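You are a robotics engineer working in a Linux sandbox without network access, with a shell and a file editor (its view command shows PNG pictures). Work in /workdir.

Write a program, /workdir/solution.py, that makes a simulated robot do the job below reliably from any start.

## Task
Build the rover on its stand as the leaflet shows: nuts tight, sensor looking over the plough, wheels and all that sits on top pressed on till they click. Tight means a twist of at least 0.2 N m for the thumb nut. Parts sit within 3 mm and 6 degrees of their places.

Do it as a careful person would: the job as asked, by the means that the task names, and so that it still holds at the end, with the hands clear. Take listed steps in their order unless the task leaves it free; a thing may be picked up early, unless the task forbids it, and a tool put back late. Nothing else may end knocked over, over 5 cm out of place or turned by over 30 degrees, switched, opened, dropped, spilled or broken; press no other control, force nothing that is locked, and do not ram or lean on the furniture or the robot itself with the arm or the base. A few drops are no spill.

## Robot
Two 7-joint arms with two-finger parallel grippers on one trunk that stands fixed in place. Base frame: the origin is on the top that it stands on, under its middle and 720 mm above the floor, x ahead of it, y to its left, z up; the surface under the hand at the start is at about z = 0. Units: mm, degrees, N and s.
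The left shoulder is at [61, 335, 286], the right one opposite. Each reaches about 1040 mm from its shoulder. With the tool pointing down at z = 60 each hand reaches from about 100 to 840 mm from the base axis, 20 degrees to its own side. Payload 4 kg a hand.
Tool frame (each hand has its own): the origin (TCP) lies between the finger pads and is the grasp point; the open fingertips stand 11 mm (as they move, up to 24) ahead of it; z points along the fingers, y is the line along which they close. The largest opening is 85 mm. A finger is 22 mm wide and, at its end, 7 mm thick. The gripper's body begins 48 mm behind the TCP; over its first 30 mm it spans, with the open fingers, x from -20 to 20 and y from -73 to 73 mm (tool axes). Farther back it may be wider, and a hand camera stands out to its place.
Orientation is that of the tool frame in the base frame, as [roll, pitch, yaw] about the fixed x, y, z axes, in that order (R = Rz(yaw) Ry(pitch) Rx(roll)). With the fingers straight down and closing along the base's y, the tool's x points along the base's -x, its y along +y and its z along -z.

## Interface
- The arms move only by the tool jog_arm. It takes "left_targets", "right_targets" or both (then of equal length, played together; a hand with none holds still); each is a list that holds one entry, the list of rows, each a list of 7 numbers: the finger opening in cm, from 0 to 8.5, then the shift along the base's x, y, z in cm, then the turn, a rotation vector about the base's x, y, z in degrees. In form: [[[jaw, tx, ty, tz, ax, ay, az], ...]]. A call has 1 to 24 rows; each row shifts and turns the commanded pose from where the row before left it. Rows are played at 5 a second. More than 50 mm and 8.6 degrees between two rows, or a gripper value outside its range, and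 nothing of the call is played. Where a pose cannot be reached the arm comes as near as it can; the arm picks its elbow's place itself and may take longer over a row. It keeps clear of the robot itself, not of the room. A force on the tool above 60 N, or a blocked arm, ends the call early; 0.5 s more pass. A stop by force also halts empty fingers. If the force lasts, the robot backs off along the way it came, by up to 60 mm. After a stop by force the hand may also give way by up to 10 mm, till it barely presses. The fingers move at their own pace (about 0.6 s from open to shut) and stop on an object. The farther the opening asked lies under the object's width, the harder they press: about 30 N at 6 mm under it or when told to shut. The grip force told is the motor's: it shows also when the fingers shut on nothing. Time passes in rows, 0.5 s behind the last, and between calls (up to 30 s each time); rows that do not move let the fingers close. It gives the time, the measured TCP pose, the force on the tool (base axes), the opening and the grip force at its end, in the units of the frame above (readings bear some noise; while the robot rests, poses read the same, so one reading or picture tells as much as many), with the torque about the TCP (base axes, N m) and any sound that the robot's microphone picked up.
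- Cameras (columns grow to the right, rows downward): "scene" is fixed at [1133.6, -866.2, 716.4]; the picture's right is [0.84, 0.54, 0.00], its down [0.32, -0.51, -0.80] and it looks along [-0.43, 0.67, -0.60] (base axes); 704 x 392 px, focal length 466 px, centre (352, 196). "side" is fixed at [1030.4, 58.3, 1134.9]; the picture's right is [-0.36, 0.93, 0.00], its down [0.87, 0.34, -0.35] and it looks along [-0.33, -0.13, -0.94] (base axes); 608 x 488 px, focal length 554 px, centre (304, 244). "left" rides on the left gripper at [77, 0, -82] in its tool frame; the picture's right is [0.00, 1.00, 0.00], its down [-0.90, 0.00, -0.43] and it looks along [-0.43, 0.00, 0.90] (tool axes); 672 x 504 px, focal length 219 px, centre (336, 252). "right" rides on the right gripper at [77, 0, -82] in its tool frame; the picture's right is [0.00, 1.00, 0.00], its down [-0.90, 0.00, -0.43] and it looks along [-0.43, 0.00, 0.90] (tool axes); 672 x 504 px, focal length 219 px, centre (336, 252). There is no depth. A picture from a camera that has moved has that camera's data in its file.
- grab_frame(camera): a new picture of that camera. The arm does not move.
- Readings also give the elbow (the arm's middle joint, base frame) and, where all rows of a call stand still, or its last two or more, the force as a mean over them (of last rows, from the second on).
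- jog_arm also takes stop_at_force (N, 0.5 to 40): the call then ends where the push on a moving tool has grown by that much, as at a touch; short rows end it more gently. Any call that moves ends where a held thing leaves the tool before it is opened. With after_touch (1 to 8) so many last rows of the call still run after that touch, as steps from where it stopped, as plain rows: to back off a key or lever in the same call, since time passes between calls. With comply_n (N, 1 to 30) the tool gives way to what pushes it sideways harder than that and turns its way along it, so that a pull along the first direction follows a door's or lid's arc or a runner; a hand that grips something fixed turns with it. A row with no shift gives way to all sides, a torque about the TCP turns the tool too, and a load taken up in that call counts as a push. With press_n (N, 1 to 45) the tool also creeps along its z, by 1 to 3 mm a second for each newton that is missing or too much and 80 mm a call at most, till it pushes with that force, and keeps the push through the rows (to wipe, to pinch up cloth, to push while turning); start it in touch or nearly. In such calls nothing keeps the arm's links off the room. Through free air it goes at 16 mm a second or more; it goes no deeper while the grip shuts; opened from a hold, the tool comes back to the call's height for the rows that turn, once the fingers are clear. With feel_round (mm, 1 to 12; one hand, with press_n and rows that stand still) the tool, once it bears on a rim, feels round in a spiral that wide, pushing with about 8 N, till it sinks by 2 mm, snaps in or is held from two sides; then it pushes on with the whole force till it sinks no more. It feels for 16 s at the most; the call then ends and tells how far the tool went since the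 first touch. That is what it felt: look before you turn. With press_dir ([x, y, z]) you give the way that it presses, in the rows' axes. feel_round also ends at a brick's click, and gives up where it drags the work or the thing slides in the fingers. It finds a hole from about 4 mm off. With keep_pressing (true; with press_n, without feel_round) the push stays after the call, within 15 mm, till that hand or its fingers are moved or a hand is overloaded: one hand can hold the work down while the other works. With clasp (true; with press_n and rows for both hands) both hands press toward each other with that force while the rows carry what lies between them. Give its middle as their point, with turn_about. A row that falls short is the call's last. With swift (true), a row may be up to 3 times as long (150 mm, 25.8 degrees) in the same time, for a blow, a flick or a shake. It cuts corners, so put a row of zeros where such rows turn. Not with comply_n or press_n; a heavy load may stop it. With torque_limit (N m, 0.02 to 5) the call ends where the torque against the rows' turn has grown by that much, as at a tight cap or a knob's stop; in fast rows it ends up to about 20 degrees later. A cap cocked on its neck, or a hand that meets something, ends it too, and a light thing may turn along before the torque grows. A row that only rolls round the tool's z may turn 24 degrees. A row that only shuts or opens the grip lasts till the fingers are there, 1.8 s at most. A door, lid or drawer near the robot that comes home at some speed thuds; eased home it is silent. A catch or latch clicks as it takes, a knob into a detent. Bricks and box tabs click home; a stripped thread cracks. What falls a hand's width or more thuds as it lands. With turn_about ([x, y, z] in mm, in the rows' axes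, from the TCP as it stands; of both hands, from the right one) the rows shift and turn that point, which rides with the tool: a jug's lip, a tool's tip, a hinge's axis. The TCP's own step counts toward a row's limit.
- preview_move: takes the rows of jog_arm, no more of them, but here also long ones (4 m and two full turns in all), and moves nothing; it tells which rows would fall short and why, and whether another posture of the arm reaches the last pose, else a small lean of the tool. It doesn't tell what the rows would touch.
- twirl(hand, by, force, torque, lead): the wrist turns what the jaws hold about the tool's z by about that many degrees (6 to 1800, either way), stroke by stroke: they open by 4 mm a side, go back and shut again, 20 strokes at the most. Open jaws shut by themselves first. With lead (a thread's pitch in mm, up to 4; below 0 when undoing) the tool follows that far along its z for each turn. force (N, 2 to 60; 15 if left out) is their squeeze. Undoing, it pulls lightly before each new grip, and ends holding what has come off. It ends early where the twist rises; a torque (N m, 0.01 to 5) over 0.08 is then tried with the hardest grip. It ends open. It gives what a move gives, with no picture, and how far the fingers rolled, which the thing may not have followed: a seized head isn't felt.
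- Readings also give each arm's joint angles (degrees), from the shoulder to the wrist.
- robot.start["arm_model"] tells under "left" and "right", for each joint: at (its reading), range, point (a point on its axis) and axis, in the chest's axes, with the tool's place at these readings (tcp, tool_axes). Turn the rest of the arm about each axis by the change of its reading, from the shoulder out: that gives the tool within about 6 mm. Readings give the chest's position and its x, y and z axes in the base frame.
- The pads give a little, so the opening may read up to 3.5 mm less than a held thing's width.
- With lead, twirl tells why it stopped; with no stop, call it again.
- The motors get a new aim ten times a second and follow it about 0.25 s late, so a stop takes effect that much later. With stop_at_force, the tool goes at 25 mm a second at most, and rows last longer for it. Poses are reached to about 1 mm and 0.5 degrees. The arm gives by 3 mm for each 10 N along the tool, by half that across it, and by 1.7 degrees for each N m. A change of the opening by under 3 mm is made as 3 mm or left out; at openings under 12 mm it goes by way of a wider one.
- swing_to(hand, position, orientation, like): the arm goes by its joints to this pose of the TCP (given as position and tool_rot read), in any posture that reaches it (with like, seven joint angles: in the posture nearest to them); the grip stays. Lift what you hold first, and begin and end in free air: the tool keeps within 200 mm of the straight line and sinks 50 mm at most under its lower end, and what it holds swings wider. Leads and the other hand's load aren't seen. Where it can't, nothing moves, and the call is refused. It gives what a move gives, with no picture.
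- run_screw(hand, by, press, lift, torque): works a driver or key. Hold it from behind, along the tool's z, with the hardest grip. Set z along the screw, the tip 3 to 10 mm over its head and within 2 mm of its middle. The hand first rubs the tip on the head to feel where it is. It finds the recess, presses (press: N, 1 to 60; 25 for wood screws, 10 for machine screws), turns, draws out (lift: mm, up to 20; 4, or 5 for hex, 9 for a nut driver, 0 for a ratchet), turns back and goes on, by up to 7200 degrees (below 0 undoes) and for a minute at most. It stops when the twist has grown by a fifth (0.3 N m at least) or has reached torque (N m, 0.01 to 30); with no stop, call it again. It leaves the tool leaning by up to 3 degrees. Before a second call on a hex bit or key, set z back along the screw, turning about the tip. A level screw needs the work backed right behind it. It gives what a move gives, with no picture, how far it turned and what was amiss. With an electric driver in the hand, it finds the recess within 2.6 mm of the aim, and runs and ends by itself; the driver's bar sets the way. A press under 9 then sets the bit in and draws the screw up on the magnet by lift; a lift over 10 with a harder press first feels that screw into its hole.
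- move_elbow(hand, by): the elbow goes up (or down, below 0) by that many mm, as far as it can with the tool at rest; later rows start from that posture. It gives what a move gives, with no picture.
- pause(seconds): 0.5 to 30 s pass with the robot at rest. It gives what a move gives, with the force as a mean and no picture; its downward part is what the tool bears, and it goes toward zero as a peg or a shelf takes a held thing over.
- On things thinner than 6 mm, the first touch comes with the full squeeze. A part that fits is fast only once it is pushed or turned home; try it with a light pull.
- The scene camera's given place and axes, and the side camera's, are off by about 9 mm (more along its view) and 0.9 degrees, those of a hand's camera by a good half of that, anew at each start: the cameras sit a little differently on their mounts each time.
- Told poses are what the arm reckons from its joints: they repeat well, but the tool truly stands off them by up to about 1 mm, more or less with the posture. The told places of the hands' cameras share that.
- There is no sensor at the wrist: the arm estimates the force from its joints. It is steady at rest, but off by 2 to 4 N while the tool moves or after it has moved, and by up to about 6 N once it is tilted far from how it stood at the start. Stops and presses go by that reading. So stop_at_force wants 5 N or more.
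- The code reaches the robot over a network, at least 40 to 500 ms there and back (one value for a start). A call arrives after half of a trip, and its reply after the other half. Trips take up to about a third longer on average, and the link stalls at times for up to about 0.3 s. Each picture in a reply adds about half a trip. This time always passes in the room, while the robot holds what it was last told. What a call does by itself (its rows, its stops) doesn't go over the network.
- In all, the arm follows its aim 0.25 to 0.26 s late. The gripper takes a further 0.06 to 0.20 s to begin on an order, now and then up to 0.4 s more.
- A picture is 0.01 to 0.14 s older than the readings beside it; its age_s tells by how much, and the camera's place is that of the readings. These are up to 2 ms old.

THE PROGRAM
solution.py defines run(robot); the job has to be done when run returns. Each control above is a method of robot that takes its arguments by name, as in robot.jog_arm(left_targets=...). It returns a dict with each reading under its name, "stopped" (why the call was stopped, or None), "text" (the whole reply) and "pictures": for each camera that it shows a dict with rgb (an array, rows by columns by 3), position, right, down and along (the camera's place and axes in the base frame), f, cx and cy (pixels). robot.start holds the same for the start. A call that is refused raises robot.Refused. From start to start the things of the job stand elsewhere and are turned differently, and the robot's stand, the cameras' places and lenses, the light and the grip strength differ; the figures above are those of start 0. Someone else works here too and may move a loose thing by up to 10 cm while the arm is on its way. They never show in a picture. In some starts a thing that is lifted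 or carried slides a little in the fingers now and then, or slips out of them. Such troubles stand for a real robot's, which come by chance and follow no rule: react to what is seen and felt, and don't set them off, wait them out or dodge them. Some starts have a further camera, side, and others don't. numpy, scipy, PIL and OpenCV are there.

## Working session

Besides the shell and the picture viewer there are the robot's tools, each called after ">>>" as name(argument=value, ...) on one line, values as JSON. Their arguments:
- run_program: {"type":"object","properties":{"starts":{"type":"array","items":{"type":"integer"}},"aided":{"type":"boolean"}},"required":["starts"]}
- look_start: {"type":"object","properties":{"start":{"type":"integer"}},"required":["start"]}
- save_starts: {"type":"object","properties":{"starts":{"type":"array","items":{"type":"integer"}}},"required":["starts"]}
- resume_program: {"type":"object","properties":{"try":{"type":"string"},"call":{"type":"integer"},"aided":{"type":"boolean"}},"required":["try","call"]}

Start 0 reads:
time_s: 0.0
left_position: [447.4, 105.7, 320.4]
left_tool_rot: [-180.0, 0.0, -180.0]
left_force: [0.0, 0.0, 0.0]
left_torque: [0.0, 0.0, 0.0]
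left_width: 85.1
left_grip_force: 0.1
left_joint angles: [11.2, 21.6, -28.0, 79.9, 10.1, 81.0, 140.9]
left_elbow: [209.9, 306.9, 678.0]
right_position: [482.2, -249.6, 293.0]
right_tool_rot: [-180.0, 0.0, -179.9]
right_force: [0.0, 0.0, 0.0]
right_torque: [0.0, 0.0, 0.0]
right_width: 85.1
right_grip_force: 0.0
right_joint angles: [-31.2, 33.0, -70.0, 86.6, 31.1, 82.2, 140.1]
right_elbow: [247.0, -454.1, 642.1]
chest position: [0.0, 0.0, 285.8]
chest axes: [[1.0, 0.0004, 0.0], [-0.0004, 1.0, 0.0], [0.0, 0.0, 1.0]]
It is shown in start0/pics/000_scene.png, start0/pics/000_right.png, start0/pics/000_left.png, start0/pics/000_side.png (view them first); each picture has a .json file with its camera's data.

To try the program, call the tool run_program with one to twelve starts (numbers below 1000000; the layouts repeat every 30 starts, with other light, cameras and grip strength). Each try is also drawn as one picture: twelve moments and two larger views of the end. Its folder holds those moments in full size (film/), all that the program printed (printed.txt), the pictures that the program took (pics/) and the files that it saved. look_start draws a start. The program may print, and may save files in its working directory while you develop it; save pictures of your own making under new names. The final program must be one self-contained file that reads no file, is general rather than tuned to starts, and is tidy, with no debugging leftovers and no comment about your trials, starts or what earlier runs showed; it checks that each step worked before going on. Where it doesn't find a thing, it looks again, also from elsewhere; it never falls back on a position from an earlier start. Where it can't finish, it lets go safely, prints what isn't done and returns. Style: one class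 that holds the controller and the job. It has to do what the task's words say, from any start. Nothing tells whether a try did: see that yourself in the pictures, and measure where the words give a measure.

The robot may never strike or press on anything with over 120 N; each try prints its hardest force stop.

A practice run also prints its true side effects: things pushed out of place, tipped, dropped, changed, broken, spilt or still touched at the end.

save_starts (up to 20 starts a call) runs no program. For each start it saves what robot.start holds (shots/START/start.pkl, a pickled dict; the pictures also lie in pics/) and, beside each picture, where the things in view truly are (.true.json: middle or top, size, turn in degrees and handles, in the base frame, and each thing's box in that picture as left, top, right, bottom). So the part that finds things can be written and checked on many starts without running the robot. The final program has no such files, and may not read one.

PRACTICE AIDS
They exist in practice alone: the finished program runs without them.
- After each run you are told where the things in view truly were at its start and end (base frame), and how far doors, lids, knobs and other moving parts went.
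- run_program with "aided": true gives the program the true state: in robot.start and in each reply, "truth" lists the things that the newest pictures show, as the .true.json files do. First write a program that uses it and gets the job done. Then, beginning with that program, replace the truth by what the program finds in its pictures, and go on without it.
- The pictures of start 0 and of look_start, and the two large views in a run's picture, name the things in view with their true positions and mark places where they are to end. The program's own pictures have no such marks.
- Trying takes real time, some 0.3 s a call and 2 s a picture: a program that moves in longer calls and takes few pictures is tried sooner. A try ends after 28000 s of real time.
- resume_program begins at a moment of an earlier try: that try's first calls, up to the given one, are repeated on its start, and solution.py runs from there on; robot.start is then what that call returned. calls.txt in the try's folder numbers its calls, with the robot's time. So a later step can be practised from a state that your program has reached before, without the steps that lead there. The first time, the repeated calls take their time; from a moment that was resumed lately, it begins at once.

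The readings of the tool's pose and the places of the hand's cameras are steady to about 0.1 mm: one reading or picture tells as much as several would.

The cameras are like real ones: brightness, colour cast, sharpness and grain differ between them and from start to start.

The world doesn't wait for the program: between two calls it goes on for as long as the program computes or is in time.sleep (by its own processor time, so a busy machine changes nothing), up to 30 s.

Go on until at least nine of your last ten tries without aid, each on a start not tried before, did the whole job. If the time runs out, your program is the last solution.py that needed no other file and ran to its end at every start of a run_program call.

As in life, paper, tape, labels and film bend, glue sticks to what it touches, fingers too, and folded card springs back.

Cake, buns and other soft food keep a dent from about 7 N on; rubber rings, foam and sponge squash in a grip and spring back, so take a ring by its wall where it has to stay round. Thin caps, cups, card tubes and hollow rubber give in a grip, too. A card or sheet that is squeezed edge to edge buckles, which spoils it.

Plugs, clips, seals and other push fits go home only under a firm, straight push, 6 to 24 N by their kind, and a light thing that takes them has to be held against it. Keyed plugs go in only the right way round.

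```bash
cd /workdir; ls -laR . | head -50; cat start0/pics/*.json; nproc; python3 -V
```

```text
.:
total 16
drwxr-xr-x  4 agent agent 4096 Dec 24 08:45 .
drwxr-xr-x 22 root  root  4096 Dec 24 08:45 ..
drwxr-xr-x  2 agent agent 4096 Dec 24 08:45 pics
drwxr-xr-x  3 agent agent 4096 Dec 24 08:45 start0

./pics:
total 8
drwxr-xr-x 2 agent agent 4096 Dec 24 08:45 .
drwxr-xr-x 4 agent agent 4096 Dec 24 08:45 ..

./start0:
total 12
drwxr-xr-x 3 agent agent 4096 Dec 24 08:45 .
drwxr-xr-x 4 agent agent 4096 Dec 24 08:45 ..
drwxr-xr-x 2 agent agent 4096 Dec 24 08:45 pics

./start0/pics:
total 1808
drwxr-xr-x 2 agent agent   4096 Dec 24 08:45 .
drwxr-xr-x 3 agent agent   4096 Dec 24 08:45 ..
-rw-r--r-- 1 agent agent    192 Jan  1  1970 000_left.json
-rw-r--r-- 1 agent agent 413950 Jan  1  1970 000_left.png
-rw-r--r-- 1 agent agent    191 Jan  1  1970 000_right.json
-rw-r--r-- 1 agent agent 540202 Jan  1  1970 000_right.png
-rw-r--r-- 1 agent agent    196 Jan  1  1970 000_scene.json
-rw-r--r-- 1 agent agent 454611 Jan  1  1970 000_scene.png
-rw-r--r-- 1 agent agent    196 Jan  1  1970 000_side.json
-rw-r--r-- 1 agent agent 411301 Jan  1  1970 000_side.png
{"position": [370.5, 105.8, 402.8], "right": [-0.0006, 1.0, 0.0005], "down": [0.9019, 0.0003, 0.4321], "along": [0.4321, 0.0007, -0.9019], "f": 219.4, "cx": 336.0, "cy": 252.0, "age_s": 0.022}{"position": [405.8, -249.9, 375.4], "right": [-0.0019, 1.0, 0.0011], "down": [0.9019, 0.0012, 0.432], "along": [0.432, 0.0018, -0.9019], "f": 219.4, "cx": 336.0, "cy": 252.0, "age_s": 0.044}{"position": [1133.6, -866.2, 716.4], "right": [0.8446, 0.5355, 0.0], "down": [0.3238, -0.5107, -0.7965], "along": [-0.4265, 0.6727, -0.6047], "f": 466.3, "cx": 352.0, "cy": 196.0, "age_s": 0.027}{"position": [1030.4, 58.3, 1134.9], "right": [-0.3621, 0.9321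, 0.0], "down": [0.8732, 0.3392, -0.3498], "along": [-0.3261, -0.1267, -0.9368], "f": 554.2, "cx": 304.0, "cy": 244.0, "age_s": 0.043}2
Python 3.13.15
```

View /workdir/start0/pics/000_scene.png

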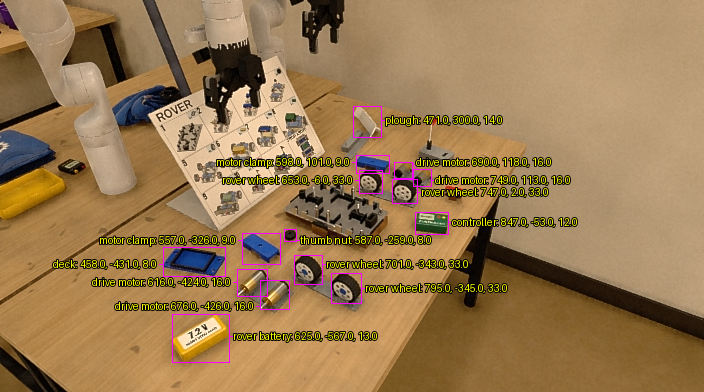

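View /workdir/start0/pics/000_right.png

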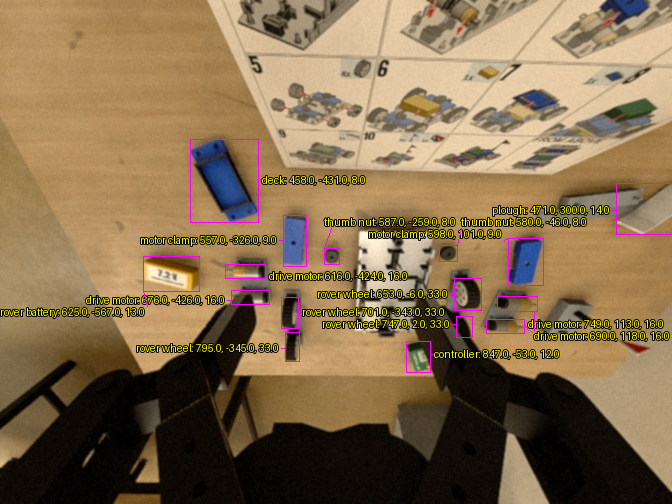

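View /workdir/start0/pics/000_left.png

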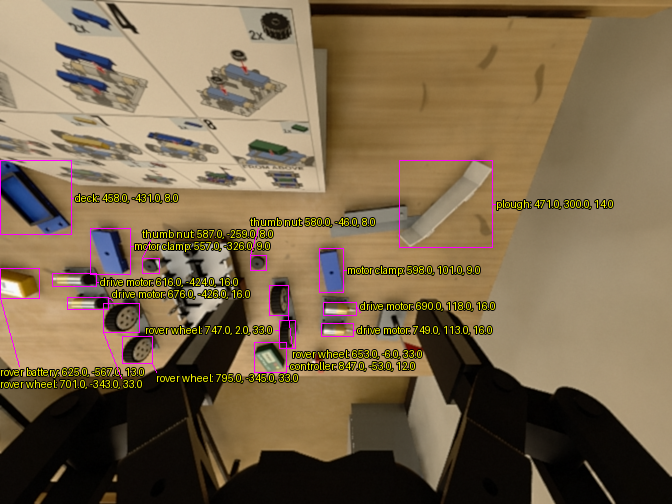

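View /workdir/start0/pics/000_side.png

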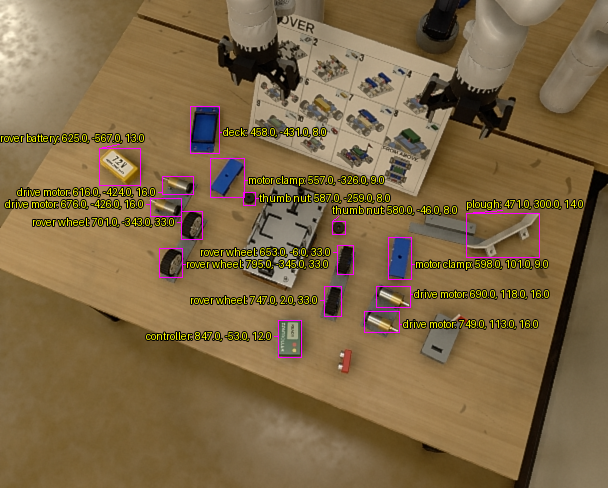

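>>> save_starts(starts=[0,1,2,3,4,5,6,7,8,9,10,11,12,13,14,15,16,17,18,19])

```text
shots/0: start.pkl, pics/000_scene.true.json, pics/000_right.true.json, pics/000_left.true.json, pics/000_side.true.json
shots/1: start.pkl, pics/000_scene.true.json, pics/000_right.true.json, pics/000_left.true.json, pics/000_side.true.json
shots/2: start.pkl, pics/000_scene.true.json, pics/000_right.true.json, pics/000_left.true.json, pics/000_side.true.json
shots/3: start.pkl, pics/000_scene.true.json, pics/000_right.true.json, pics/000_left.true.json, pics/000_side.true.json
shots/4: start.pkl, pics/000_scene.true.json, pics/000_right.true.json, pics/000_left.true.json, pics/000_side.true.json
shots/5: start.pkl, pics/000_scene.true.json, pics/000_right.true.json, pics/000_left.true.json, pics/000_side.true.json
shots/6: start.pkl, pics/000_scene.true.json, pics/000_right.true.json, pics/000_left.true.json, pics/000_side.true.json
shots/7: start.pkl, pics/000_scene.true.json, pics/000_right.true.json, pics/000_left.true.json, pics/000_side.true.json
shots/8: start.pkl, pics/000_scene.true.json, pics/000_right.true.json, pics/000_left.true.json, pics/000_side.true.json
shots/9: start.pkl, pics/000_scene.true.json, pics/000_right.true.json, pics/000_left.true.json, pics/000_side.true.json
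shots/10: start.pkl, pics/000_scene.true.json, pics/000_right.true.json, pics/000_left.true.json, pics/000_side.true.json
shots/11: start.pkl, pics/000_scene.true.json, pics/000_right.true.json, pics/000_left.true.json, pics/000_side.true.json
shots/12: start.pkl, pics/000_scene.true.json, pics/000_right.true.json, pics/000_left.true.json, pics/000_side.true.json
shots/13: start.pkl, pics/000_scene.true.json, pics/000_right.true.json, pics/000_left.true.json, pics/000_side.true.json
shots/14: start.pkl, pics/000_scene.true.json, pics/000_right.true.json, pics/000_left.true.json, pics/000_side.true.json
shots/15: start.pkl, pics/000_scene.true.json, pics/000_right.true.json, pics/000_left.true.json, pics/000_side.true.json
shots/16: start.pkl, pics/000_scene.true.json, pics/000_right.true.json, pics/000_left.true.json, pics/000_side.true.json
shots/17: start.pkl, pics/000_scene.true.json, pics/000_right.true.json, pics/000_left.true.json, pics/000_side.true.json
shots/18: start.pkl, pics/000_scene.true.json, pics/000_right.true.json, pics/000_left.true.json, pics/000_side.true.json
shots/19: start.pkl, pics/000_scene.true.json, pics/000_right.true.json, pics/000_left.true.json, pics/000_side.true.json
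```

>>> look_start(start=1)

```text
time_s: 0.0
left_position: [439.5, 134.7, 319.3]
left_tool_rot: [180.0, 0.0, 180.0]
left_force: [0.0, 0.0, 0.0]
left_torque: [0.0, 0.0, 0.0]
left_width: 85.2
left_grip_force: 0.1
left_joint angles: [-3.4, 21.9, -44.7, 83.7, 15.4, 80.7, 138.2]
left_elbow: [212.1, 346.1, 677.9]
right_position: [450.4, -303.2, 298.5]
right_tool_rot: [-180.0, 0.0, -179.9]
right_force: [0.0, 0.0, 0.0]
right_torque: [0.0, 0.0, 0.0]
right_width: 85.2
right_grip_force: 0.0
right_joint angles: [-46.7, 38.2, -88.4, 92.5, 38.3, 87.0, 136.4]
right_elbow: [227.0, -524.0, 620.1]
chest position: [0.0, 0.0, 285.9]
chest axes: [[1.0, 0.0004, 0.0], [-0.0004, 1.0, 0.0], [0.0, 0.0, 1.0]]
pictures: runs/002_start1/pics/000_scene.png, runs/002_start1/pics/000_right.png, runs/002_start1/pics/000_left.png, runs/002_start1/pics/000_side.png
```

```bash
cd /workdir; cat shots/0/pics/000_side.true.json; echo; cat shots/0/pics/000_scene.true.json | head -c 1500; python3 -c "
import pickle
d=pickle.load(open('shots/0/start.pkl','rb'))
for k,v in d.items():
    if k!='pictures': print(k,v)
print({k:{a:(b if a!='rgb' else b.shape) for a,b in v.items()} for k,v in d['pictures'].items()})
"; pip list 2>/dev/null; free -g; which gcc g++ cc
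```

```text
{"time_s": 0.0, "things": [{"name": "drive motor", "centre": [676.0, -426.0, 16.0], "size": [25.0, 25.0, 72.0], "yaw": -91.0, "tilt": 90, "foot_top_z": [4.0, 29.0], "box": [150, 198, 181, 216]}, {"name": "drive motor", "centre": [616.0, -424.0, 16.0], "size": [25.0, 25.0, 72.0], "yaw": -91.0, "tilt": 90, "foot_top_z": [4.0, 29.0], "box": [162, 176, 193, 194]}, {"name": "motor clamp", "centre": [557.0, -326.0, 9.0], "size": [88.0, 34.0, 18.0], "yaw": -8.0, "tilt": 0, "foot_top_z": [0.0, 18.0], "box": [210, 158, 244, 197]}, {"name": "drive motor", "centre": [749.0, 113.0, 16.0], "size": [25.0, 25.0, 72.0], "yaw": -95.0, "tilt": 90, "foot_top_z": [4.0, 29.0], "box": [364, 311, 399, 332]}, {"name": "drive motor", "centre": [690.0, 118.0, 16.0], "size": [25.0, 25.0, 72.0], "yaw": -95.0, "tilt": 90, "foot_top_z": [4.0, 29.0], "box": [376, 286, 410, 307]}, {"name": "motor clamp", "centre": [598.0, 101.0, 9.0], "size": [88.0, 34.0, 18.0], "yaw": -171.0, "tilt": 0, "foot_top_z": [0.0, 18.0], "box": [388, 237, 411, 279]}, {"name": "rover battery", "centre": [625.0, -567.0, 13.0], "size": [88.0, 44.0, 26.0], "yaw": 72.0, "tilt": 0, "foot_top_z": [0.0, 26.0], "box": [99, 148, 140, 185]}, {"name": "thumb nut", "centre": [587.0, -259.0, 8.0], "size": [27.0, 27.0, 15.0], "yaw": -123.0, "tilt": 0, "foot_top_z": [0.0, 15.0], "box": [243, 192, 255, 205]}, {"name": "thumb nut", "centre": [580.0, -46.0, 8.0], "size": [27.0, 27.0, 15.0], "yaw": 69.0, "tilt": 0, "foot_top_z": [0.0, 15.0], "box": [332, 221, 345, 234]}, {"name": "rover wheel", "centre": [795.0, -345.0, 33.0], "size": [58.0, 58.0, 22.0], "yaw": 88.0, "tilt": 90, "foot_top_z": [4.0, 62.0], "box": [159, 248, 182, 277]}, {"name": "rover wheel", "centre": [747.0, 2.0, 33.0], "size": [58.0, 58.0, 22.0], "yaw": 95.0, "tilt":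 90, "foot_top_z": [4.0, 62.0], "box": [324, 286, 341, 316]}, {"name": "rover wheel", "centre": [701.0, -343.0, 33.0], "size": [58.0, 58.0, 22.0], "yaw": 88.0, "tilt": 90, "foot_top_z": [4.0, 62.0], "box": [181, 211, 202, 239]}, {"name": "rover wheel", "centre": [653.0, -6.0, 33.0], "size": [58.0, 58.0, 22.0], "yaw": 95.0, "tilt": 90, "foot_top_z": [4.0, 62.0], "box": [337, 245, 353, 274]}, {"name": "deck", "centre": [458.0, -431.0, 8.0], "size": [122.0, 55.0, 15.0], "yaw": -161.0, "tilt": 0, "foot_top_z": [0.0, 15.0], "box": [190, 106, 219, 153]}, {"name": "controller", "centre": [847.0, -53.0, 12.0], "size": [72.0, 46.0, 24.0], "yaw": 21.0, "tilt": 0, "foot_top_z": [0.0, 24.0], "box": [278, 320, 301, 357]}, {"name": "plough", "centre": [471.0, 300.0, 14.0], "size": [170.0, 42.0, 35.0], "yaw": -40.0, "tilt": 30, "foot_top_z": [-14.0, 43.0], "box": [466, 213, 539, 257]}]}
{"time_s": 0.0, "things": [{"name": "drive motor", "centre": [676.0, -426.0, 16.0], "size": [25.0, 25.0, 72.0], "yaw": -91.0, "tilt": 90, "foot_top_z": [4.0, 29.0], "box": [260, 280, 289, 309]}, {"name": "drive motor", "centre": [616.0, -424.0, 16.0], "size": [25.0, 25.0, 72.0], "yaw": -91.0, "tilt": 90, "foot_top_z": [4.0, 29.0], "box": [237, 269, 267, 296]}, {"name": "motor clamp", "centre": [557.0, -326.0, 9.0], "size": [88.0, 34.0, 18.0], "yaw": -8.0, "tilt": 0, "foot_top_z": [0.0, 18.0], "box": [242, 233, 280, 264]}, {"name": "drive motor", "centre": [749.0, 113.0, 16.0], "size": [25.0, 25.0, 72.0], "yaw": -95.0, "tilt": 90, "foot_top_z": [4.0, 29.0], "box": [413, 169, 431, 186]}, {"name": "drive motor", "centre": [690.0, 118.0, 16.0], "size": [25.0, 25.0, 72.0], "yaw": -95.0, "tilt": 90, "foot_top_z": [4.0, 29.0], "box": [394, 162, 412, 178]}, {"name": "motor clamp", "centre": [598.0, 101.0, 9.0],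 "size": [88.0, 34.0, 18.0], "yaw": -171.0, "tilt": 0, "foot_top_z": [0.0, 18.0], "box": [356, 155, 389, 173]}, {"name": "rover battery", "centre": [625.0, -567.0, 13.0], "size": [88.0, 44.0, 26.0], "yaw": 72.0, "tilt": 0, "foot_top_z": [0.0, 26.0], "box": [172, 314, 229, 362]}, {"name": "thumb nut", "centre": [587.0, -259.0, 8.0], "size": [27.0, 27.0, 15.0], "yaw": -123.0, "tilt": 0, "foot_top_z": [0.0, 15.0], "box": [284, 229, 296, 241]}, {"name": "thumb nut", "centre": [580.0, -46.0, 8.0], "size": [27.0, 27.0, 15.0], "yaw": 69.0, "tilt": 0, "foot_top_z": [0.0, 15.0]}, {"namestopped None
text time_s: 0.0
left_position: [447.4, 105.7, 320.4]
left_tool_rot: [-180.0, 0.0, -180.0]
left_force: [0.0, 0.0, 0.0]
left_torque: [0.0, 0.0, 0.0]
left_width: 85.1
left_grip_force: 0.1
left_joint angles: [11.2, 21.6, -28.0, 79.9, 10.1, 81.0, 140.9]
left_elbow: [209.9, 306.9, 678.0]
right_position: [482.2, -249.6, 293.0]
right_tool_rot: [-180.0, 0.0, -179.9]
right_force: [0.0, 0.0, 0.0]
right_torque: [0.0, 0.0, 0.0]
right_width: 85.1
right_grip_force: 0.0
right_joint angles: [-31.2, 33.0, -70.0, 86.6, 31.1, 82.2, 140.1]
right_elbow: [247.0, -454.1, 642.1]
chest position: [0.0, 0.0, 285.8]
chest axes: [[1.0, 0.0004, 0.0], [-0.0004, 1.0, 0.0], [0.0, 0.0, 1.0]]
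time_s 0.0
left_position [447.4, 105.7, 320.4]
left_tool_rot [-180.0, 0.0, -180.0]
left_force [0.0, 0.0, 0.0]
left_torque [0.0, 0.0, 0.0]
left_width 85.1
left_grip_force 0.1
left_joint angles [11.2, 21.6, -28.0, 79.9, 10.1, 81.0, 140.9]
left_elbow [209.9, 306.9, 678.0]
right_position [482.2, -249.6, 293.0]
right_tool_rot [-180.0, 0.0, -179.9]
right_force [0.0, 0.0, 0.0]
right_torque [0.0, 0.0, 0.0]
right_width 85.1
right_grip_force 0.0
right_joint angles [-31.2, 33.0, -70.0, 86.6, 31.1, 82.2, 140.1]
right_elbow [247.0, -454.1, 642.1]
chest position [0.0, 0.0, 285.8]
chest axes [[1.0, 0.0004, 0.0], [-0.0004, 1.0, 0.0], [0.0, 0.0, 1.0]]
arm_model {'left': {'at': [11.17, 21.61, -28.0, 79.89, 10.07, 80.97, 140.94], 'range': [[-175.0, 175.0], [-126.0, 126.0], [-175.0, 175.0], [2.0, 145.0], [-175.0, 175.0], [-117.0, 117.0], [-175.0, 175.0]], 'point': [[60.0, 330.0, -128.3], [61.0, 335.3, 0.0], [138.3, 326.5, 195.6], [210.5, 306.5, 392.3], [366.5, 171.8, 360.8], [447.6, 105.7, 344.1], [447.5, 105.6, 176.7]], 'axis': [[0.0, 0.0, -1.0], [0.1937, 0.9811, 0.0], [0.3613, -0.0713, 0.9297], [0.5992, 0.7817, -0.1729], [0.7668, -0.6225, -0.1568], [0.6303, 0.7764, -0.0001], [0.0001, -0.0002, -1.0]], 'slides': [False, False, False, False, False, False, False], 'tcp': [447.5, 105.5, 34.6], 'tool_axes': [[-1.0, 0.0002, -0.0001], [0.0002, 1.0, -0.0002], [0.0001, -0.0002, -1.0]]}, 'right': {'at': [-31.24, 32.98, -69.95, 86.55, 31.09, 82.19, 140.13], 'range': [[-175.0, 175.0], [-126.0, 126.0], [-175.0, 175.0], [2.0, 145.0], [-175.0, 175.0], [-117.0, 117.0], [-175.0, 175.0]], 'point': [[60.0, -330.0, -128.3], [57.2, -334.6, 0.0], [151.8, -399.4, 176.5], [246.6, -454.3, 356.3], [401.7, -317.3, 331.2], [482.1, -249.8, 316.8], [482.0, -249.7, 149.4]], 'axis': [[0.0, 0.0, 1.0], [0.5186, 0.855, 0.0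], [-0.4654, 0.2823, -0.8389], [-0.496, 0.7018, 0.5113], [-0.7597, -0.6359, 0.1358], [-0.6419, 0.7668, -0.0003], [-0.0002, 0.0002, 1.0]], 'slides': [False, False, False, False, False, False, False], 'tcp': [482.1, -249.7, 7.3], 'tool_axes': [[-1.0, -0.0012, -0.0002], [-0.0012, 1.0, -0.0002], [0.0002, -0.0002, -1.0]]}}
{'scene': {'position': array([1133.6, -866.2,  716.4]), 'right': array([0.8446, 0.5355, 0.    ]), 'down': array([ 0.3238, -0.5107, -0.7965]), 'along': array([-0.4265,  0.6727, -0.6047]), 'f': 466.3, 'cx': 352.0, 'cy': 196.0, 'age_s': 0.027, 'rgb': (392, 704, 3)}, 'right': {'position': array([ 405.8, -249.9,  375.4]), 'right': array([-0.0019,  1.    ,  0.0011]), 'down': array([0.9019, 0.0012, 0.432 ]), 'along': array([ 0.432 ,  0.0018, -0.9019]), 'f': 219.4, 'cx': 336.0, 'cy': 252.0, 'age_s': 0.044, 'rgb': (504, 672, 3)}, 'left': {'position': array([370.5, 105.8, 402.8]), 'right': array([-6.e-04,  1.e+00,  5.e-04]), 'down': array([9.019e-01, 3.000e-04, 4.321e-01]), 'along': array([ 4.321e-01,  7.000e-04, -9.019e-01]), 'f': 219.4, 'cx': 336.0, 'cy': 252.0, 'age_s': 0.022, 'rgb': (504, 672, 3)}, 'side': {'position': array([1030.4,   58.3, 1134.9]), 'right': array([-0.3621,  0.9321,  0.    ]), 'down': array([ 0.8732,  0.3392, -0.3498]), 'along': array([-0.3261, -0.1267, -0.9368]), 'f': 554.2, 'cx': 304.0, 'cy': 244.0, 'age_s': 0.043, 'rgb': (488, 608, 3)}}
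               total        used        free      shared  buff/cache   available
Mem:               3           0           3           0           0           3
Swap:              0           0           0which: no gcc in (/usr/local/sbin:/usr/local/bin:/usr/sbin:/usr/bin:/sbin:/bin)
which: no g++ in (/usr/local/sbin:/usr/local/bin:/usr/sbin:/usr/bin:/sbin:/bin)
which: no cc in (/usr/local/sbin:/usr/local/bin:/usr/sbin:/usr/bin:/sbin:/bin)
```

View /workdir/runs/002_start1/pics/000_scene.png

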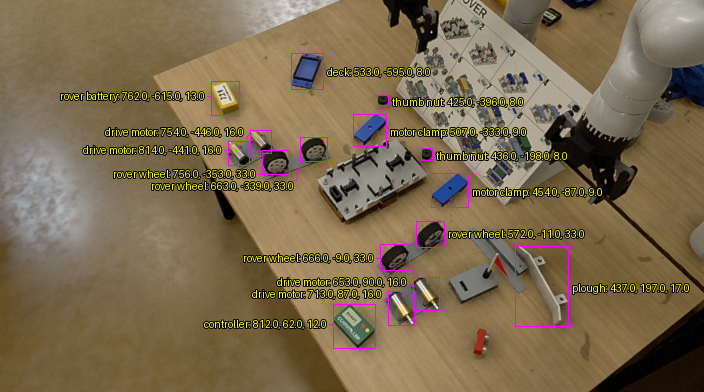

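View /workdir/runs/002_start1/pics/000_side.png

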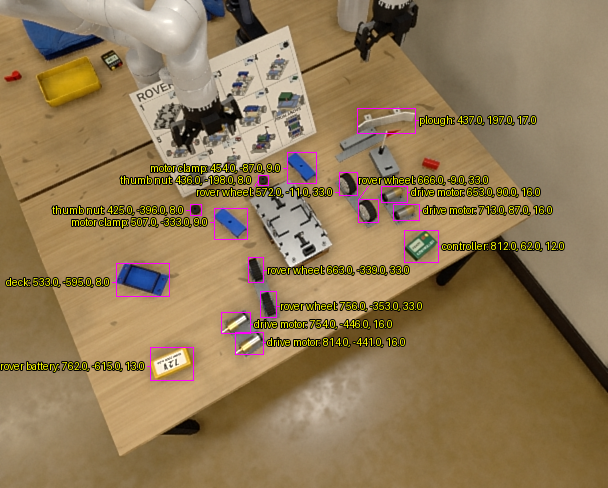

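>>> save_starts(starts=[20,21,22,23,24,25,26,27,28,29])

```text
shots/20: start.pkl, pics/000_scene.true.json, pics/000_right.true.json, pics/000_left.true.json, pics/000_side.true.json
shots/21: start.pkl, pics/000_scene.true.json, pics/000_right.true.json, pics/000_left.true.json, pics/000_side.true.json
shots/22: start.pkl, pics/000_scene.true.json, pics/000_right.true.json, pics/000_left.true.json, pics/000_side.true.json
shots/23: start.pkl, pics/000_scene.true.json, pics/000_right.true.json, pics/000_left.true.json, pics/000_side.true.json
shots/24: start.pkl, pics/000_scene.true.json, pics/000_right.true.json, pics/000_left.true.json, pics/000_side.true.json
shots/25: start.pkl, pics/000_scene.true.json, pics/000_right.true.json, pics/000_left.true.json, pics/000_side.true.json
shots/26: start.pkl, pics/000_scene.true.json, pics/000_right.true.json, pics/000_left.true.json, pics/000_side.true.json
shots/27: start.pkl, pics/000_scene.true.json, pics/000_right.true.json, pics/000_left.true.json, pics/000_side.true.json
shots/28: start.pkl, pics/000_scene.true.json, pics/000_right.true.json, pics/000_left.true.json, pics/000_side.true.json
shots/29: start.pkl, pics/000_scene.true.json, pics/000_right.true.json, pics/000_left.true.json, pics/000_side.true.json
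```

```bash
cd /workdir; cat > tab.py <<'E'
import json,glob,pickle
for s in range(30):
    T={}
    for f in glob.glob(f'shots/{s}/pics/*.true.json'):
        d=json.load(open(f))
        for t in d['things']:
            T[(t['name'],tuple(t['centre']))]=t
    d=pickle.load(open(f'shots/{s}/start.pkl','rb'))
    print('==',s,list(d['pictures']),d['left_position'],d['right_position'],d['chest position'], [ (round(p['f']),p['rgb'].shape) for p in d['pictures'].values()])
    import collections
    by=collections.defaultdict(list)
    for k,t in sorted(T.items()):
        by[k[0]].append(f"{[int(x) for x in t['centre']]}y{int(t['yaw'])}t{t['tilt']}")
    for k,v in by.items(): print('  ',k,' '.join(v))
E
python3 tab.py | head -120; python3 tab.py | grep plough; python3 tab.py | grep ==
```

```text
== 0 ['scene', 'right', 'left', 'side'] [447.4, 105.7, 320.4] [482.2, -249.6, 293.0] [0.0, 0.0, 285.8] [(466, (392, 704, 3)), (219, (504, 672, 3)), (219, (504, 672, 3)), (554, (488, 608, 3))]
   controller [847, -53, 12]y21t0
   deck [458, -431, 8]y-161t0
   drive motor [616, -424, 16]y-91t90 [676, -426, 16]y-91t90 [690, 118, 16]y-95t90 [749, 113, 16]y-95t90
   motor clamp [557, -326, 9]y-8t0 [598, 101, 9]y-171t0
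   plough [471, 300, 14]y-40t30
   rover battery [625, -567, 13]y72t0
   rover wheel [653, -6, 33]y95t90 [701, -343, 33]y88t90 [747, 2, 33]y95t90 [795, -345, 33]y88t90
   thumb nut [580, -46, 8]y69t0 [587, -259, 8]y-123t0
== 1 ['scene', 'right', 'left', 'side'] [439.5, 134.7, 319.3] [450.4, -303.2, 298.5] [0.0, 0.0, 285.9] [(534, (392, 704, 3)), (219, (504, 672, 3)), (219, (504, 672, 3)), (475, (488, 608, 3))]
   controller [812, 62, 12]y100t0
   deck [533, -595, 8]y43t0
   drive motor [653, 90, 16]y-93t90 [713, 87, 16]y-93t90 [754, -446, 16]y-85t90 [814, -441, 16]y-85t90
   motor clamp [454, -87, 9]y-170t0 [507, -333, 9]y-162t0
   plough [437, 197, 17]y75t0
   rover battery [762, -615, 13]y-97t0
   rover wheel [572, -11, 33]y92t90 [663, -339, 33]y81t90 [666, -9, 33]y92t90 [756, -353, 33]y81t90
   thumb nut [425, -396, 8]y-157t0 [436, -198, 8]y-114t0
== 2 ['scene', 'right', 'left', 'side'] [441.0, 130.8, 310.1] [484.6, -342.0, 263.6] [0.0, -0.1, 285.8] [(401, (392, 704, 3)), (219, (504, 672, 3)), (219, (504, 672, 3)), (606, (488, 608, 3))]
   controller [800, 315, 12]y-23t0
   deck [472, -412, 8]y-171t0
   drive motor [626, -429, 16]y-95t90 [686, -434, 16]y-95t90 [692, 122, 16]y-115t90 [746, 97, 16]y-115t90
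   motor clamp [526, -543, 9]y-87t0 [599, 119, 9]y131t0
   plough [487, 52, 20]y-98t1
   rover battery [827, -147, 13]y-180t0
   rover wheel [616, -297, 33]y74t90 [639, 15, 33]y90t90 [707, -323, 33]y74t90 [733, 15, 33]y90t90
   thumb nut [521, -315, 8]y17t0 [767, -36, 8]y68t0
== 3 ['scene', 'right', 'left', 'side'] [443.1, 122.1, 328.1] [433.4, -327.5, 318.2] [-0.1, -0.1, 285.8] [(387, (392, 704, 3)), (219, (504, 672, 3)), (219, (504, 672, 3)), (670, (488, 608, 3))]
   controller [797, -114, 12]y-77t0
   deck [367, -517, 8]y-122t0
   drive motor [640, 51, 16]y-84t90 [700, 57, 16]y-84t90 [756, -425, 16]y-104t90 [814, -440, 16]y-104t90
   motor clamp [618, -507, 9]y98t0 [782, 39, 9]y113t0
   plough [510, 125, 21]y91t0
   rover battery [480, -334, 13]y-139t0
   rover wheel [581, -45, 33]y80t90 [586, -367, 33]y94t90 [674, -61, 33]y80t90 [680, -360, 33]y94t90
   thumb nut [442, -161, 8]y-113t0 [499, -498, 8]y145t0
== 4 ['scene', 'right', 'left', 'side'] [401.2, 436.5, 318.1] [373.1, -47.8, 302.3] [-0.0, 0.1, 285.9] [(538, (392, 704, 3)), (219, (504, 672, 3)), (219, (504, 672, 3)), (428, (488, 608, 3))]
   controller [802, 455, 12]y176t0
   deck [450, 7, 8]y-75t0
   drive motor [612, 473, 16]y-81t90 [671, 483, 16]y-81t90 [738, -78, 16]y-74t90 [796, -62, 16]y-74t90
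   motor clamp [422, 150, 9]y95t0 [579, -84, 9]y84t0
   plough [559, 637, 20]y67t3
   rover battery [553, -235, 13]y167t0
   rover wheel [576, 48, 33]y84t90 [585, 336, 33]y90t90 [669, 39, 33]y84t90 [679, 336, 33]y90t90
   thumb nut [486, 124, 8]y142t0 [643, -83, 8]y30t0
== 5 ['scene', 'right', 'left', 'side'] [444.4, 117.6, 286.7] [468.3, -275.6, 341.2] [-0.1, 0.2, 285.9] [(382, (392, 704, 3)), (219, (504, 672, 3)), (219, (504, 672, 3)), (529, (488, 608, 3))]
   controller [691, 348, 12]y120t0
   deck [405, -478, 8]y76t0
   drive motor [630, 148, 16]y-113t90 [631, -410, 16]y-94t90 [685, 124, 16]y-113t90 [691, -414, 16]y-94t90
   motor clamp [518, -544, 9]y-9t0 [778, 231, 9]y132t0
   plough [520, 92, 15]y41t32
   rover battery [764, -551, 13]y-147t0
   rover wheel [625, -3, 33]y87t90 [718, -8, 33]y87t90 [774, -280, 33]y96t90 [868, -271, 33]y96t90
   thumb nut [620, -487, 8]y179t0 [655, -288, 8]y-9t0
== 6 ['scene', 'right', 'left', 'side'] [445.3, 113.7, 321.2] [476.2, -262.0, 325.2] [0.0, -0.1, 285.8] [(467, (392, 704, 3)), (219, (504, 672, 3)), (219, (504, 672, 3)), (462, (488, 608, 3))]
   controller [490, -121, 12]y94t0
   deck [511, -553, 8]y24t0
   drive motor [685, -544, 16]y-111t90 [741, -565, 16]y-111t90 [746, 4, 16]y-86t90 [806, 8, 16]y-86t90
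   motor clamp [473, -416, 9]y178t0 [721, 171, 9]y-169t0
   plough [445, 40, 21]y82t0
   rover battery [448, -680, 13]y112t0
   rover wheel [598, -107, 33]y80t90 [653, -351, 33]y90t90 [691, -124, 33]y80t90 [747, -351, 33]y90t90
   thumb nut [382, -514, 8]y-159t0 [623, 204, 8]y-96t0
== 7 ['scene', 'right', 'left', 'side'] [448.8, 99.5, 315.8] [393.9, -237.8, 366.1] [-0.0, 0.0, 285.7] [(437, (392, 704, 3)), (219, (504, 672, 3)), (219, (504, 672, 3)), (510, (488, 608, 3))]
   controller [496, 350, 12]y11t0
   deck [415, -436, 8]y-28t0
   drive motor [627, 100, 16]y-91t90 [658, -455, 16]y-91t90 [687, 99, 16]y-91t90 [718, -456, 16]y-91t90
   motor clamp [539, 108, 9]y84t0 [807, -425, 9]y-171t0
   plough [519, -44, 17]y2t0
   rover battery [555, -535, 13]y-174t0
   rover wheel [562, -272, 33]y91t90 [563, 19, 33]y88t90 [655, -271, 33]y91t90 [657, 16, 33]y88t90
   thumb nut [423, -221, 8]y-101t0 [799, -104, 8]y107t0
== 8 ['scene', 'right', 'left', 'side'] [446.9, 108.9, 325.4] [478.7, -257.4, 318.0] [-0.0, 0.0, 285.7] [(392, (392, 704, 3)), (219, (504, 672, 3)), (219, (504, 672, 3)), (670, (488, 608, 3))]
   controller [709, 212, 12]y53t0
   deck [758, -301, 8]y95t0
   drive motor [563, 151, 16]y-119t90 [615, 122, 16]y-119t90 [619, -459, 16]y-82t90 [679, -452, 16]y-82t90
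   motor clamp [508, -493, 9]y-91t0 [725, 328, 9]y-92t0
   plough [427, 50, 20]y-100t7
   rover battery [326, -479, 13]y119t0
   rover wheel [479, -327, 33]y96t90 [573, -316, 33]y96t90 [638, -4, 33]y111t90 [726, 29, 33]y111t90
   thumb nut [438, -250, 8]y94t0 [764, -553, 8]y52t0
== 9 ['scene', 'right', 'left', 'side'] [452.4, 84.2, 299.3] [457.8, -293.3, 286.2] [0.2, 0.1, 285.8] [(508, (392, 704, 3)), (219, (504, 672, 3)), (219, (504, 672, 3)), (543, (488, 608, 3))]
   controller [815, 51, 12]y-86t0
   deck [458, -394, 8]y168t0
   drive motor [673, 42, 16]y-90t90 [733, 42, 16]y-90t90 [757, -368, 16]y-101t90 [816, -379, 16]y-101t90
   motor clamp [437, -258, 9]y84t0 [794, 175, 9]y72t0
   plough [495, 33, 14]y-94t35
   rover battery [609, -610, 13]y163t0
   rover wheel [587, -392, 33]y70t90 [629, -47, 33]y95t90 [675, -424, 33]y70t90 [722, -39, 33]y95t90
   thumb nut [327, -525, 8]y-79t0 [457, -96, 8]y-144t0
== 10 ['scene', 'right', 'left', 'side'] [443.2, 121.4, 300.0] [463.5, -283.6, 331.7] [-0.1, -0.0, 285.8] [(393, (392, 704, 3)), (219, (504, 672, 3)), (219, (504, 672, 3)), (670, (488, 608, 3))]
   controller [814, 164, 12]y-87t0
   deck [445, -485, 8]y123t0
   drive motor [670, -449, 16]y-82t90 [677, 110, 16]y-75t90 [729, -441, 16]y-82t90 [735, 125, 16]y-75t90
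   motor clamp [558, -407, 9]y-56t0 [895, -141, 9]y-95t0
   plough [467, 99, 17]y-85t0
   rover battery [816, -270, 13]y-72t0
   rover wheel [565, -260, 33]y78t90 [596, -1, 33]y91t90 [657, -280, 33]y78t90 [690, 0, 33]y91t90
   thumb nut [464, -219, 8]y-162t0 [486, -378, 8]y-64t0
== 11 ['scene', 'right', 'left', 'side'] [444.5, 118.7, 292.8] [430.4, -162.3, 304.0] [-0.0, 0.1, 285.8] [(455, (392, 704, 3)), (219, (504, 672, 3)), (219, (504, 672, 3)), (587, (488, 608, 3))]
   controller [749, 275, 12]y-48t0
   deck [756, -551, 8]y108t0
   drive motor [591, -395, 16]y-114t90 [646, -419, 16]y-114t90 [704, 146, 16]y-89t90 [764, 147, 16]y-89t90
   motor clamp [720, -231, 9]y-179t0 [836, -111, 9]y135t0
   plough [516, 286, 14]y76t35
   rover battery [846, -339, 13]y-144t0
   rover wheel [616, 13, 33]y112t90 [651, -313, 33]y97t90 [703, 49, 33]y112t90 [744, -301, 33]y97t90
   thumb nut [582, -482, 8]y152t0 [882, 78, 8]y-78t0
== 12 ['scene', 'right', 'left', 'side'] [425.5, 174.7, 320.7] [437.5, -141.5, 272.3] [0.0, 0.1, 286.0] [(406, (392, 704, 3)), (219, (504, 672, 3)), (219, (504, 672, 3)), (544, (488, 608, 3))]
   controller [857, 291, 12]y-36t0
   deck [403, -472, 8]y52t0
   drive motor [560, -453, 16]y-104t90 [619, -467, 16]y-104t90 [754, 126, 16]y-68t90 [810, 148, 16]y-68t90
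   motor clamp [422, 173, 9]y-102t0 [796, -292, 9]y-48t0
   plough [522, 143, 21]y91t0
   rover battery [769, -498, 13]y154t0
   rover wheel [519, -321, 33]y84t90 [613, -330, 33]y84t90 [655, -7, 33]y92t90 [749, -4, 33]y92t90
   thumb nut [512, 315, 8]y-48t0 [726, -63, 8]y158t0
== 13 ['scene', 'right', 'left', 'side'] [421.1, 183.8, 313.6] [426.8, -170.1, 265.5] [-0.0, -0.0, 285.9] [(478, (392, 704, 3)), (219, (504, 672, 3)), (219, (504, 672, 3)), (670, (488, 608, 3))]
   controller [759, -57, 12]y-97t0
   deck [507, -505, 8]y-60t0
   plough [471, 300, 14]y-40t30
   plough [437, 197, 17]y75t0
   plough [487, 52, 20]y-98t1
   plough [510, 125, 21]y91t0
   plough [559, 637, 20]y67t3
   plough [520, 92, 15]y41t32
   plough [445, 40, 21]y82t0
   plough [519, -44, 17]y2t0
   plough [427, 50, 20]y-100t7
   plough [495, 33, 14]y-94t35
   plough [467, 99, 17]y-85t0
   plough [516, 286, 14]y76t35
   plough [522, 143, 21]y91t0
   plough [536, 45, 17]y65t0
   plough [466, 545, 14]y-74t35
   plough [516, 150, 21]y90t0
   plough [429, 204, 17]y55t0
   plough [607, 345, 17]y-166t0
   plough [385, 178, 17]y53t0
   plough [526, 234, 13]y-104t30
   plough [443, 96, 21]y87t0
   plough [422, 44, 17]y-89t0
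   plough [436, 244, 17]y70t0
   plough [385, 205, 17]y-152t0
   plough [508, 688, 17]y-27t0
   plough [453, 71, 20]y59t3
   plough [467, 77, 17]y-86t0
   plough [459, 190, 14]y-71t35
   plough [427, 238, 17]y-105t0
   plough [471, 222, 17]y-146t0
== 0 ['scene', 'right', 'left', 'side'] [447.4, 105.7, 320.4] [482.2, -249.6, 293.0] [0.0, 0.0, 285.8] [(466, (392, 704, 3)), (219, (504, 672, 3)), (219, (504, 672, 3)), (554, (488, 608, 3))]
== 1 ['scene', 'right', 'left', 'side'] [439.5, 134.7, 319.3] [450.4, -303.2, 298.5] [0.0, 0.0, 285.9] [(534, (392, 704, 3)), (219, (504, 672, 3)), (219, (504, 672, 3)), (475, (488, 608, 3))]
== 2 ['scene', 'right', 'left', 'side'] [441.0, 130.8, 310.1] [484.6, -342.0, 263.6] [0.0, -0.1, 285.8] [(401, (392, 704, 3)), (219, (504, 672, 3)), (219, (504, 672, 3)), (606, (488, 608, 3))]
== 3 ['scene', 'right', 'left', 'side'] [443.1, 122.1, 328.1] [433.4, -327.5, 318.2] [-0.1, -0.1, 285.8] [(387, (392, 704, 3)), (219, (504, 672, 3)), (219, (504, 672, 3)), (670, (488, 608, 3))]
== 4 ['scene', 'right', 'left', 'side'] [401.2, 436.5, 318.1] [373.1, -47.8, 302.3] [-0.0, 0.1, 285.9] [(538, (392, 704, 3)), (219, (504, 672, 3)), (219, (504, 672, 3)), (428, (488, 608, 3))]
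== 5 ['scene', 'right', 'left', 'side'] [444.4, 117.6, 286.7] [468.3, -275.6, 341.2] [-0.1, 0.2, 285.9] [(382, (392, 704, 3)), (219, (504, 672, 3)), (219, (504, 672, 3)), (529, (488, 608, 3))]
== 6 ['scene', 'right', 'left', 'side'] [445.3, 113.7, 321.2] [476.2, -262.0, 325.2] [0.0, -0.1, 285.8] [(467, (392, 704, 3)), (219, (504, 672, 3)), (219, (504, 672, 3)), (462, (488, 608, 3))]
== 7 ['scene', 'right', 'left', 'side'] [448.8, 99.5, 315.8] [393.9, -237.8, 366.1] [-0.0, 0.0, 285.7] [(437, (392, 704, 3)), (219, (504, 672, 3)), (219, (504, 672, 3)), (510, (488, 608, 3))]
== 8 ['scene', 'right', 'left', 'side'] [446.9, 108.9, 325.4] [478.7, -257.4, 318.0] [-0.0, 0.0, 285.7] [(392, (392, 704, 3)), (219, (504, 672, 3)), (219, (504, 672, 3)), (670, (488, 608, 3))]
== 9 ['scene', 'right', 'left', 'side'] [452.4, 84.2, 299.3] [457.8, -293.3, 286.2] [0.2, 0.1, 285.8] [(508, (392, 704, 3)), (219, (504, 672, 3)), (219, (504, 672, 3)), (543, (488, 608, 3))]
== 10 ['scene', 'right', 'left', 'side'] [443.2, 121.4, 300.0] [463.5, -283.6, 331.7] [-0.1, -0.0, 285.8] [(393, (392, 704, 3)), (219, (504, 672, 3)), (219, (504, 672, 3)), (670, (488, 608, 3))]
== 11 ['scene', 'right', 'left', 'side'] [444.5, 118.7, 292.8] [430.4, -162.3, 304.0] [-0.0, 0.1, 285.8] [(455, (392, 704, 3)), (219, (504, 672, 3)), (219, (504, 672, 3)), (587, (488, 608, 3))]
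== 12 ['scene', 'right', 'left', 'side'] [425.5, 174.7, 320.7] [437.5, -141.5, 272.3] [0.0, 0.1, 286.0] [(406, (392, 704, 3)), (219, (504, 672, 3)), (219, (504, 672, 3)), (544, (488, 608, 3))]
== 13 ['scene', 'right', 'left', 'side'] [421.1, 183.8, 313.6] [426.8, -170.1, 265.5] [-0.0, -0.0, 285.9] [(478, (392, 704, 3)), (219, (504, 672, 3)), (219, (504, 672, 3)), (670, (488, 608, 3))]
== 14 ['scene', 'right', 'left', 'side'] [408.9, 357.4, 329.3] [375.4, 26.4, 366.2] [0.1, 0.1, 285.9] [(388, (392, 704, 3)), (219, (504, 672, 3)), (219, (504, 672, 3)), (604, (488, 608, 3))]
== 15 ['scene', 'right', 'left', 'side'] [443.5, 121.0, 299.9] [495.0, -224.8, 275.2] [0.0, -0.0, 285.8] [(538, (392, 704, 3)), (219, (504, 672, 3)), (219, (504, 672, 3)), (474, (488, 608, 3))]
== 16 ['scene', 'right', 'left', 'side'] [325.1, 557.6, 456.5] [431.7, -159.0, 320.6] [0.1, 0.1, 285.9] [(474, (392, 704, 3)), (219, (504, 672, 3)), (219, (504, 672, 3)), (595, (488, 608, 3))]
== 17 ['scene', 'right', 'left', 'side'] [452.4, 82.1, 264.5] [477.7, -260.5, 334.6] [-0.2, 0.1, 285.9] [(445, (392, 704, 3)), (219, (504, 672, 3)), (219, (504, 672, 3)), (585, (488, 608, 3))]
== 18 ['scene', 'right', 'left', 'side'] [429.6, 164.7, 356.4] [427.1, -170.6, 285.7] [-0.1, -0.1, 285.8] [(538, (392, 704, 3)), (219, (504, 672, 3)), (219, (504, 672, 3)), (509, (488, 608, 3))]
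== 19 ['scene', 'right', 'left', 'side'] [448.7, 102.3, 293.1] [466.0, -278.9, 272.7] [-0.1, -0.2, 285.8] [(393, (392, 704, 3)), (219, (504, 672, 3)), (219, (504, 672, 3)), (586, (488, 608, 3))]
== 20 ['scene', 'right', 'left', 'side'] [536.9, 83.3, 321.3] [475.5, -263.1, 283.3] [-0.0, 0.0, 285.9] [(504, (392, 704, 3)), (219, (504, 672, 3)), (219, (504, 672, 3)), (542, (488, 608, 3))]
== 21 ['scene', 'right', 'left', 'side'] [425.9, 175.1, 295.9] [408.0, -213.5, 360.0] [-0.2, -0.1, 285.7] [(448, (392, 704, 3)), (219, (504, 672, 3)), (219, (504, 672, 3)), (670, (488, 608, 3))]
== 22 ['scene', 'right', 'left', 'side'] [366.5, 85.4, 336.9] [377.3, -261.5, 337.1] [-0.1, -0.2, 285.8] [(400, (392, 704, 3)), (219, (504, 672, 3)), (219, (504, 672, 3)), (460, (488, 608, 3))]
== 23 ['scene', 'right', 'left', 'side'] [426.7, 170.7, 335.3] [429.4, -163.9, 372.4] [-0.1, 0.0, 286.0] [(448, (392, 704, 3)), (219, (504, 672, 3)), (219, (504, 672, 3)), (411, (488, 608, 3))]
== 24 ['scene', 'right', 'left', 'side'] [442.4, 433.4, 276.9] [499.2, -510.5, 295.8] [-0.2, -0.0, 285.6] [(520, (392, 704, 3)), (219, (504, 672, 3)), (219, (504, 672, 3)), (465, (488, 608, 3))]
== 25 ['scene', 'right', 'left', 'side'] [455.9, 64.3, 373.2] [458.0, -292.5, 289.7] [-0.1, 0.1, 285.5] [(538, (392, 704, 3)), (219, (504, 672, 3)), (219, (504, 672, 3)), (462, (488, 608, 3))]
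== 26 ['scene', 'right', 'left', 'side'] [423.9, 178.4, 326.5] [409.8, -209.9, 367.0] [-0.1, -0.1, 285.7] [(513, (392, 704, 3)), (219, (504, 672, 3)), (219, (504, 672, 3)), (447, (488, 608, 3))]
== 27 ['scene', 'right', 'left', 'side'] [456.4, 53.6, 372.9] [456.4, -295.6, 348.2] [-0.1, -0.1, 286.0] [(387, (392, 704, 3)), (219, (504, 672, 3)), (219, (504, 672, 3)), (534, (488, 608, 3))]
== 28 ['scene', 'right', 'left', 'side'] [420.3, 188.1, 361.1] [425.8, -172.8, 289.3] [-0.0, 0.1, 285.8] [(538, (392, 704, 3)), (219, (504, 672, 3)), (219, (504, 672, 3)), (569, (488, 608, 3))]
== 29 ['scene', 'right', 'left', 'side'] [367.6, 80.5, 366.5] [449.8, -305.5, 288.4] [-0.0, -0.1, 285.6] [(487, (392, 704, 3)), (219, (504, 672, 3)), (219, (504, 672, 3)), (547, (488, 608, 3))]Exception ignored on flushing sys.stdout:
BrokenPipeError: [Errno 32] Broken pipe
```

```bash
cd /workdir; mkdir -p tmp; cat > mont.py <<'E'
import pickle,numpy as np,cv2,sys
from PIL import Image
# top-down rectified views
def rect(p,z=10,x0=200,x1=1000,y0=-750,y1=750,res=1.5):
    xs=np.arange(x0,x1,res); ys=np.arange(y0,y1,res)
    X,Y=np.meshgrid(xs,ys,indexing='ij')
    P=np.stack([X,Y,np.full_like(X,z)],-1)-p['position']
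    d=P@p['along']
    u=(P@p['right'])/d*p['f']+p['cx']-.5; v=(P@p['down'])/d*p['f']+p['cy']-.5
    return cv2.remap(p['rgb'],u.astype('f4'),v.astype('f4'),cv2.INTER_CUBIC)
for k in range(5):
    ims=[]
    for s in range(k*6,k*6+6):
        d=pickle.load(open(f'shots/{s}/start.pkl','rb'))
        im=rect(d['pictures']['side']).copy()
        cv2.putText(im,str(s),(10,30),0,1,(255,255,0),2)
        ims.append(im)
    Image.fromarray(np.vstack([np.hstack(ims[i:i+2]) for i in (0,2,4)])).save(f'tmp/m{k}.jpg',quality=90)
E
python3 mont.py
```

```text
(no output)
```

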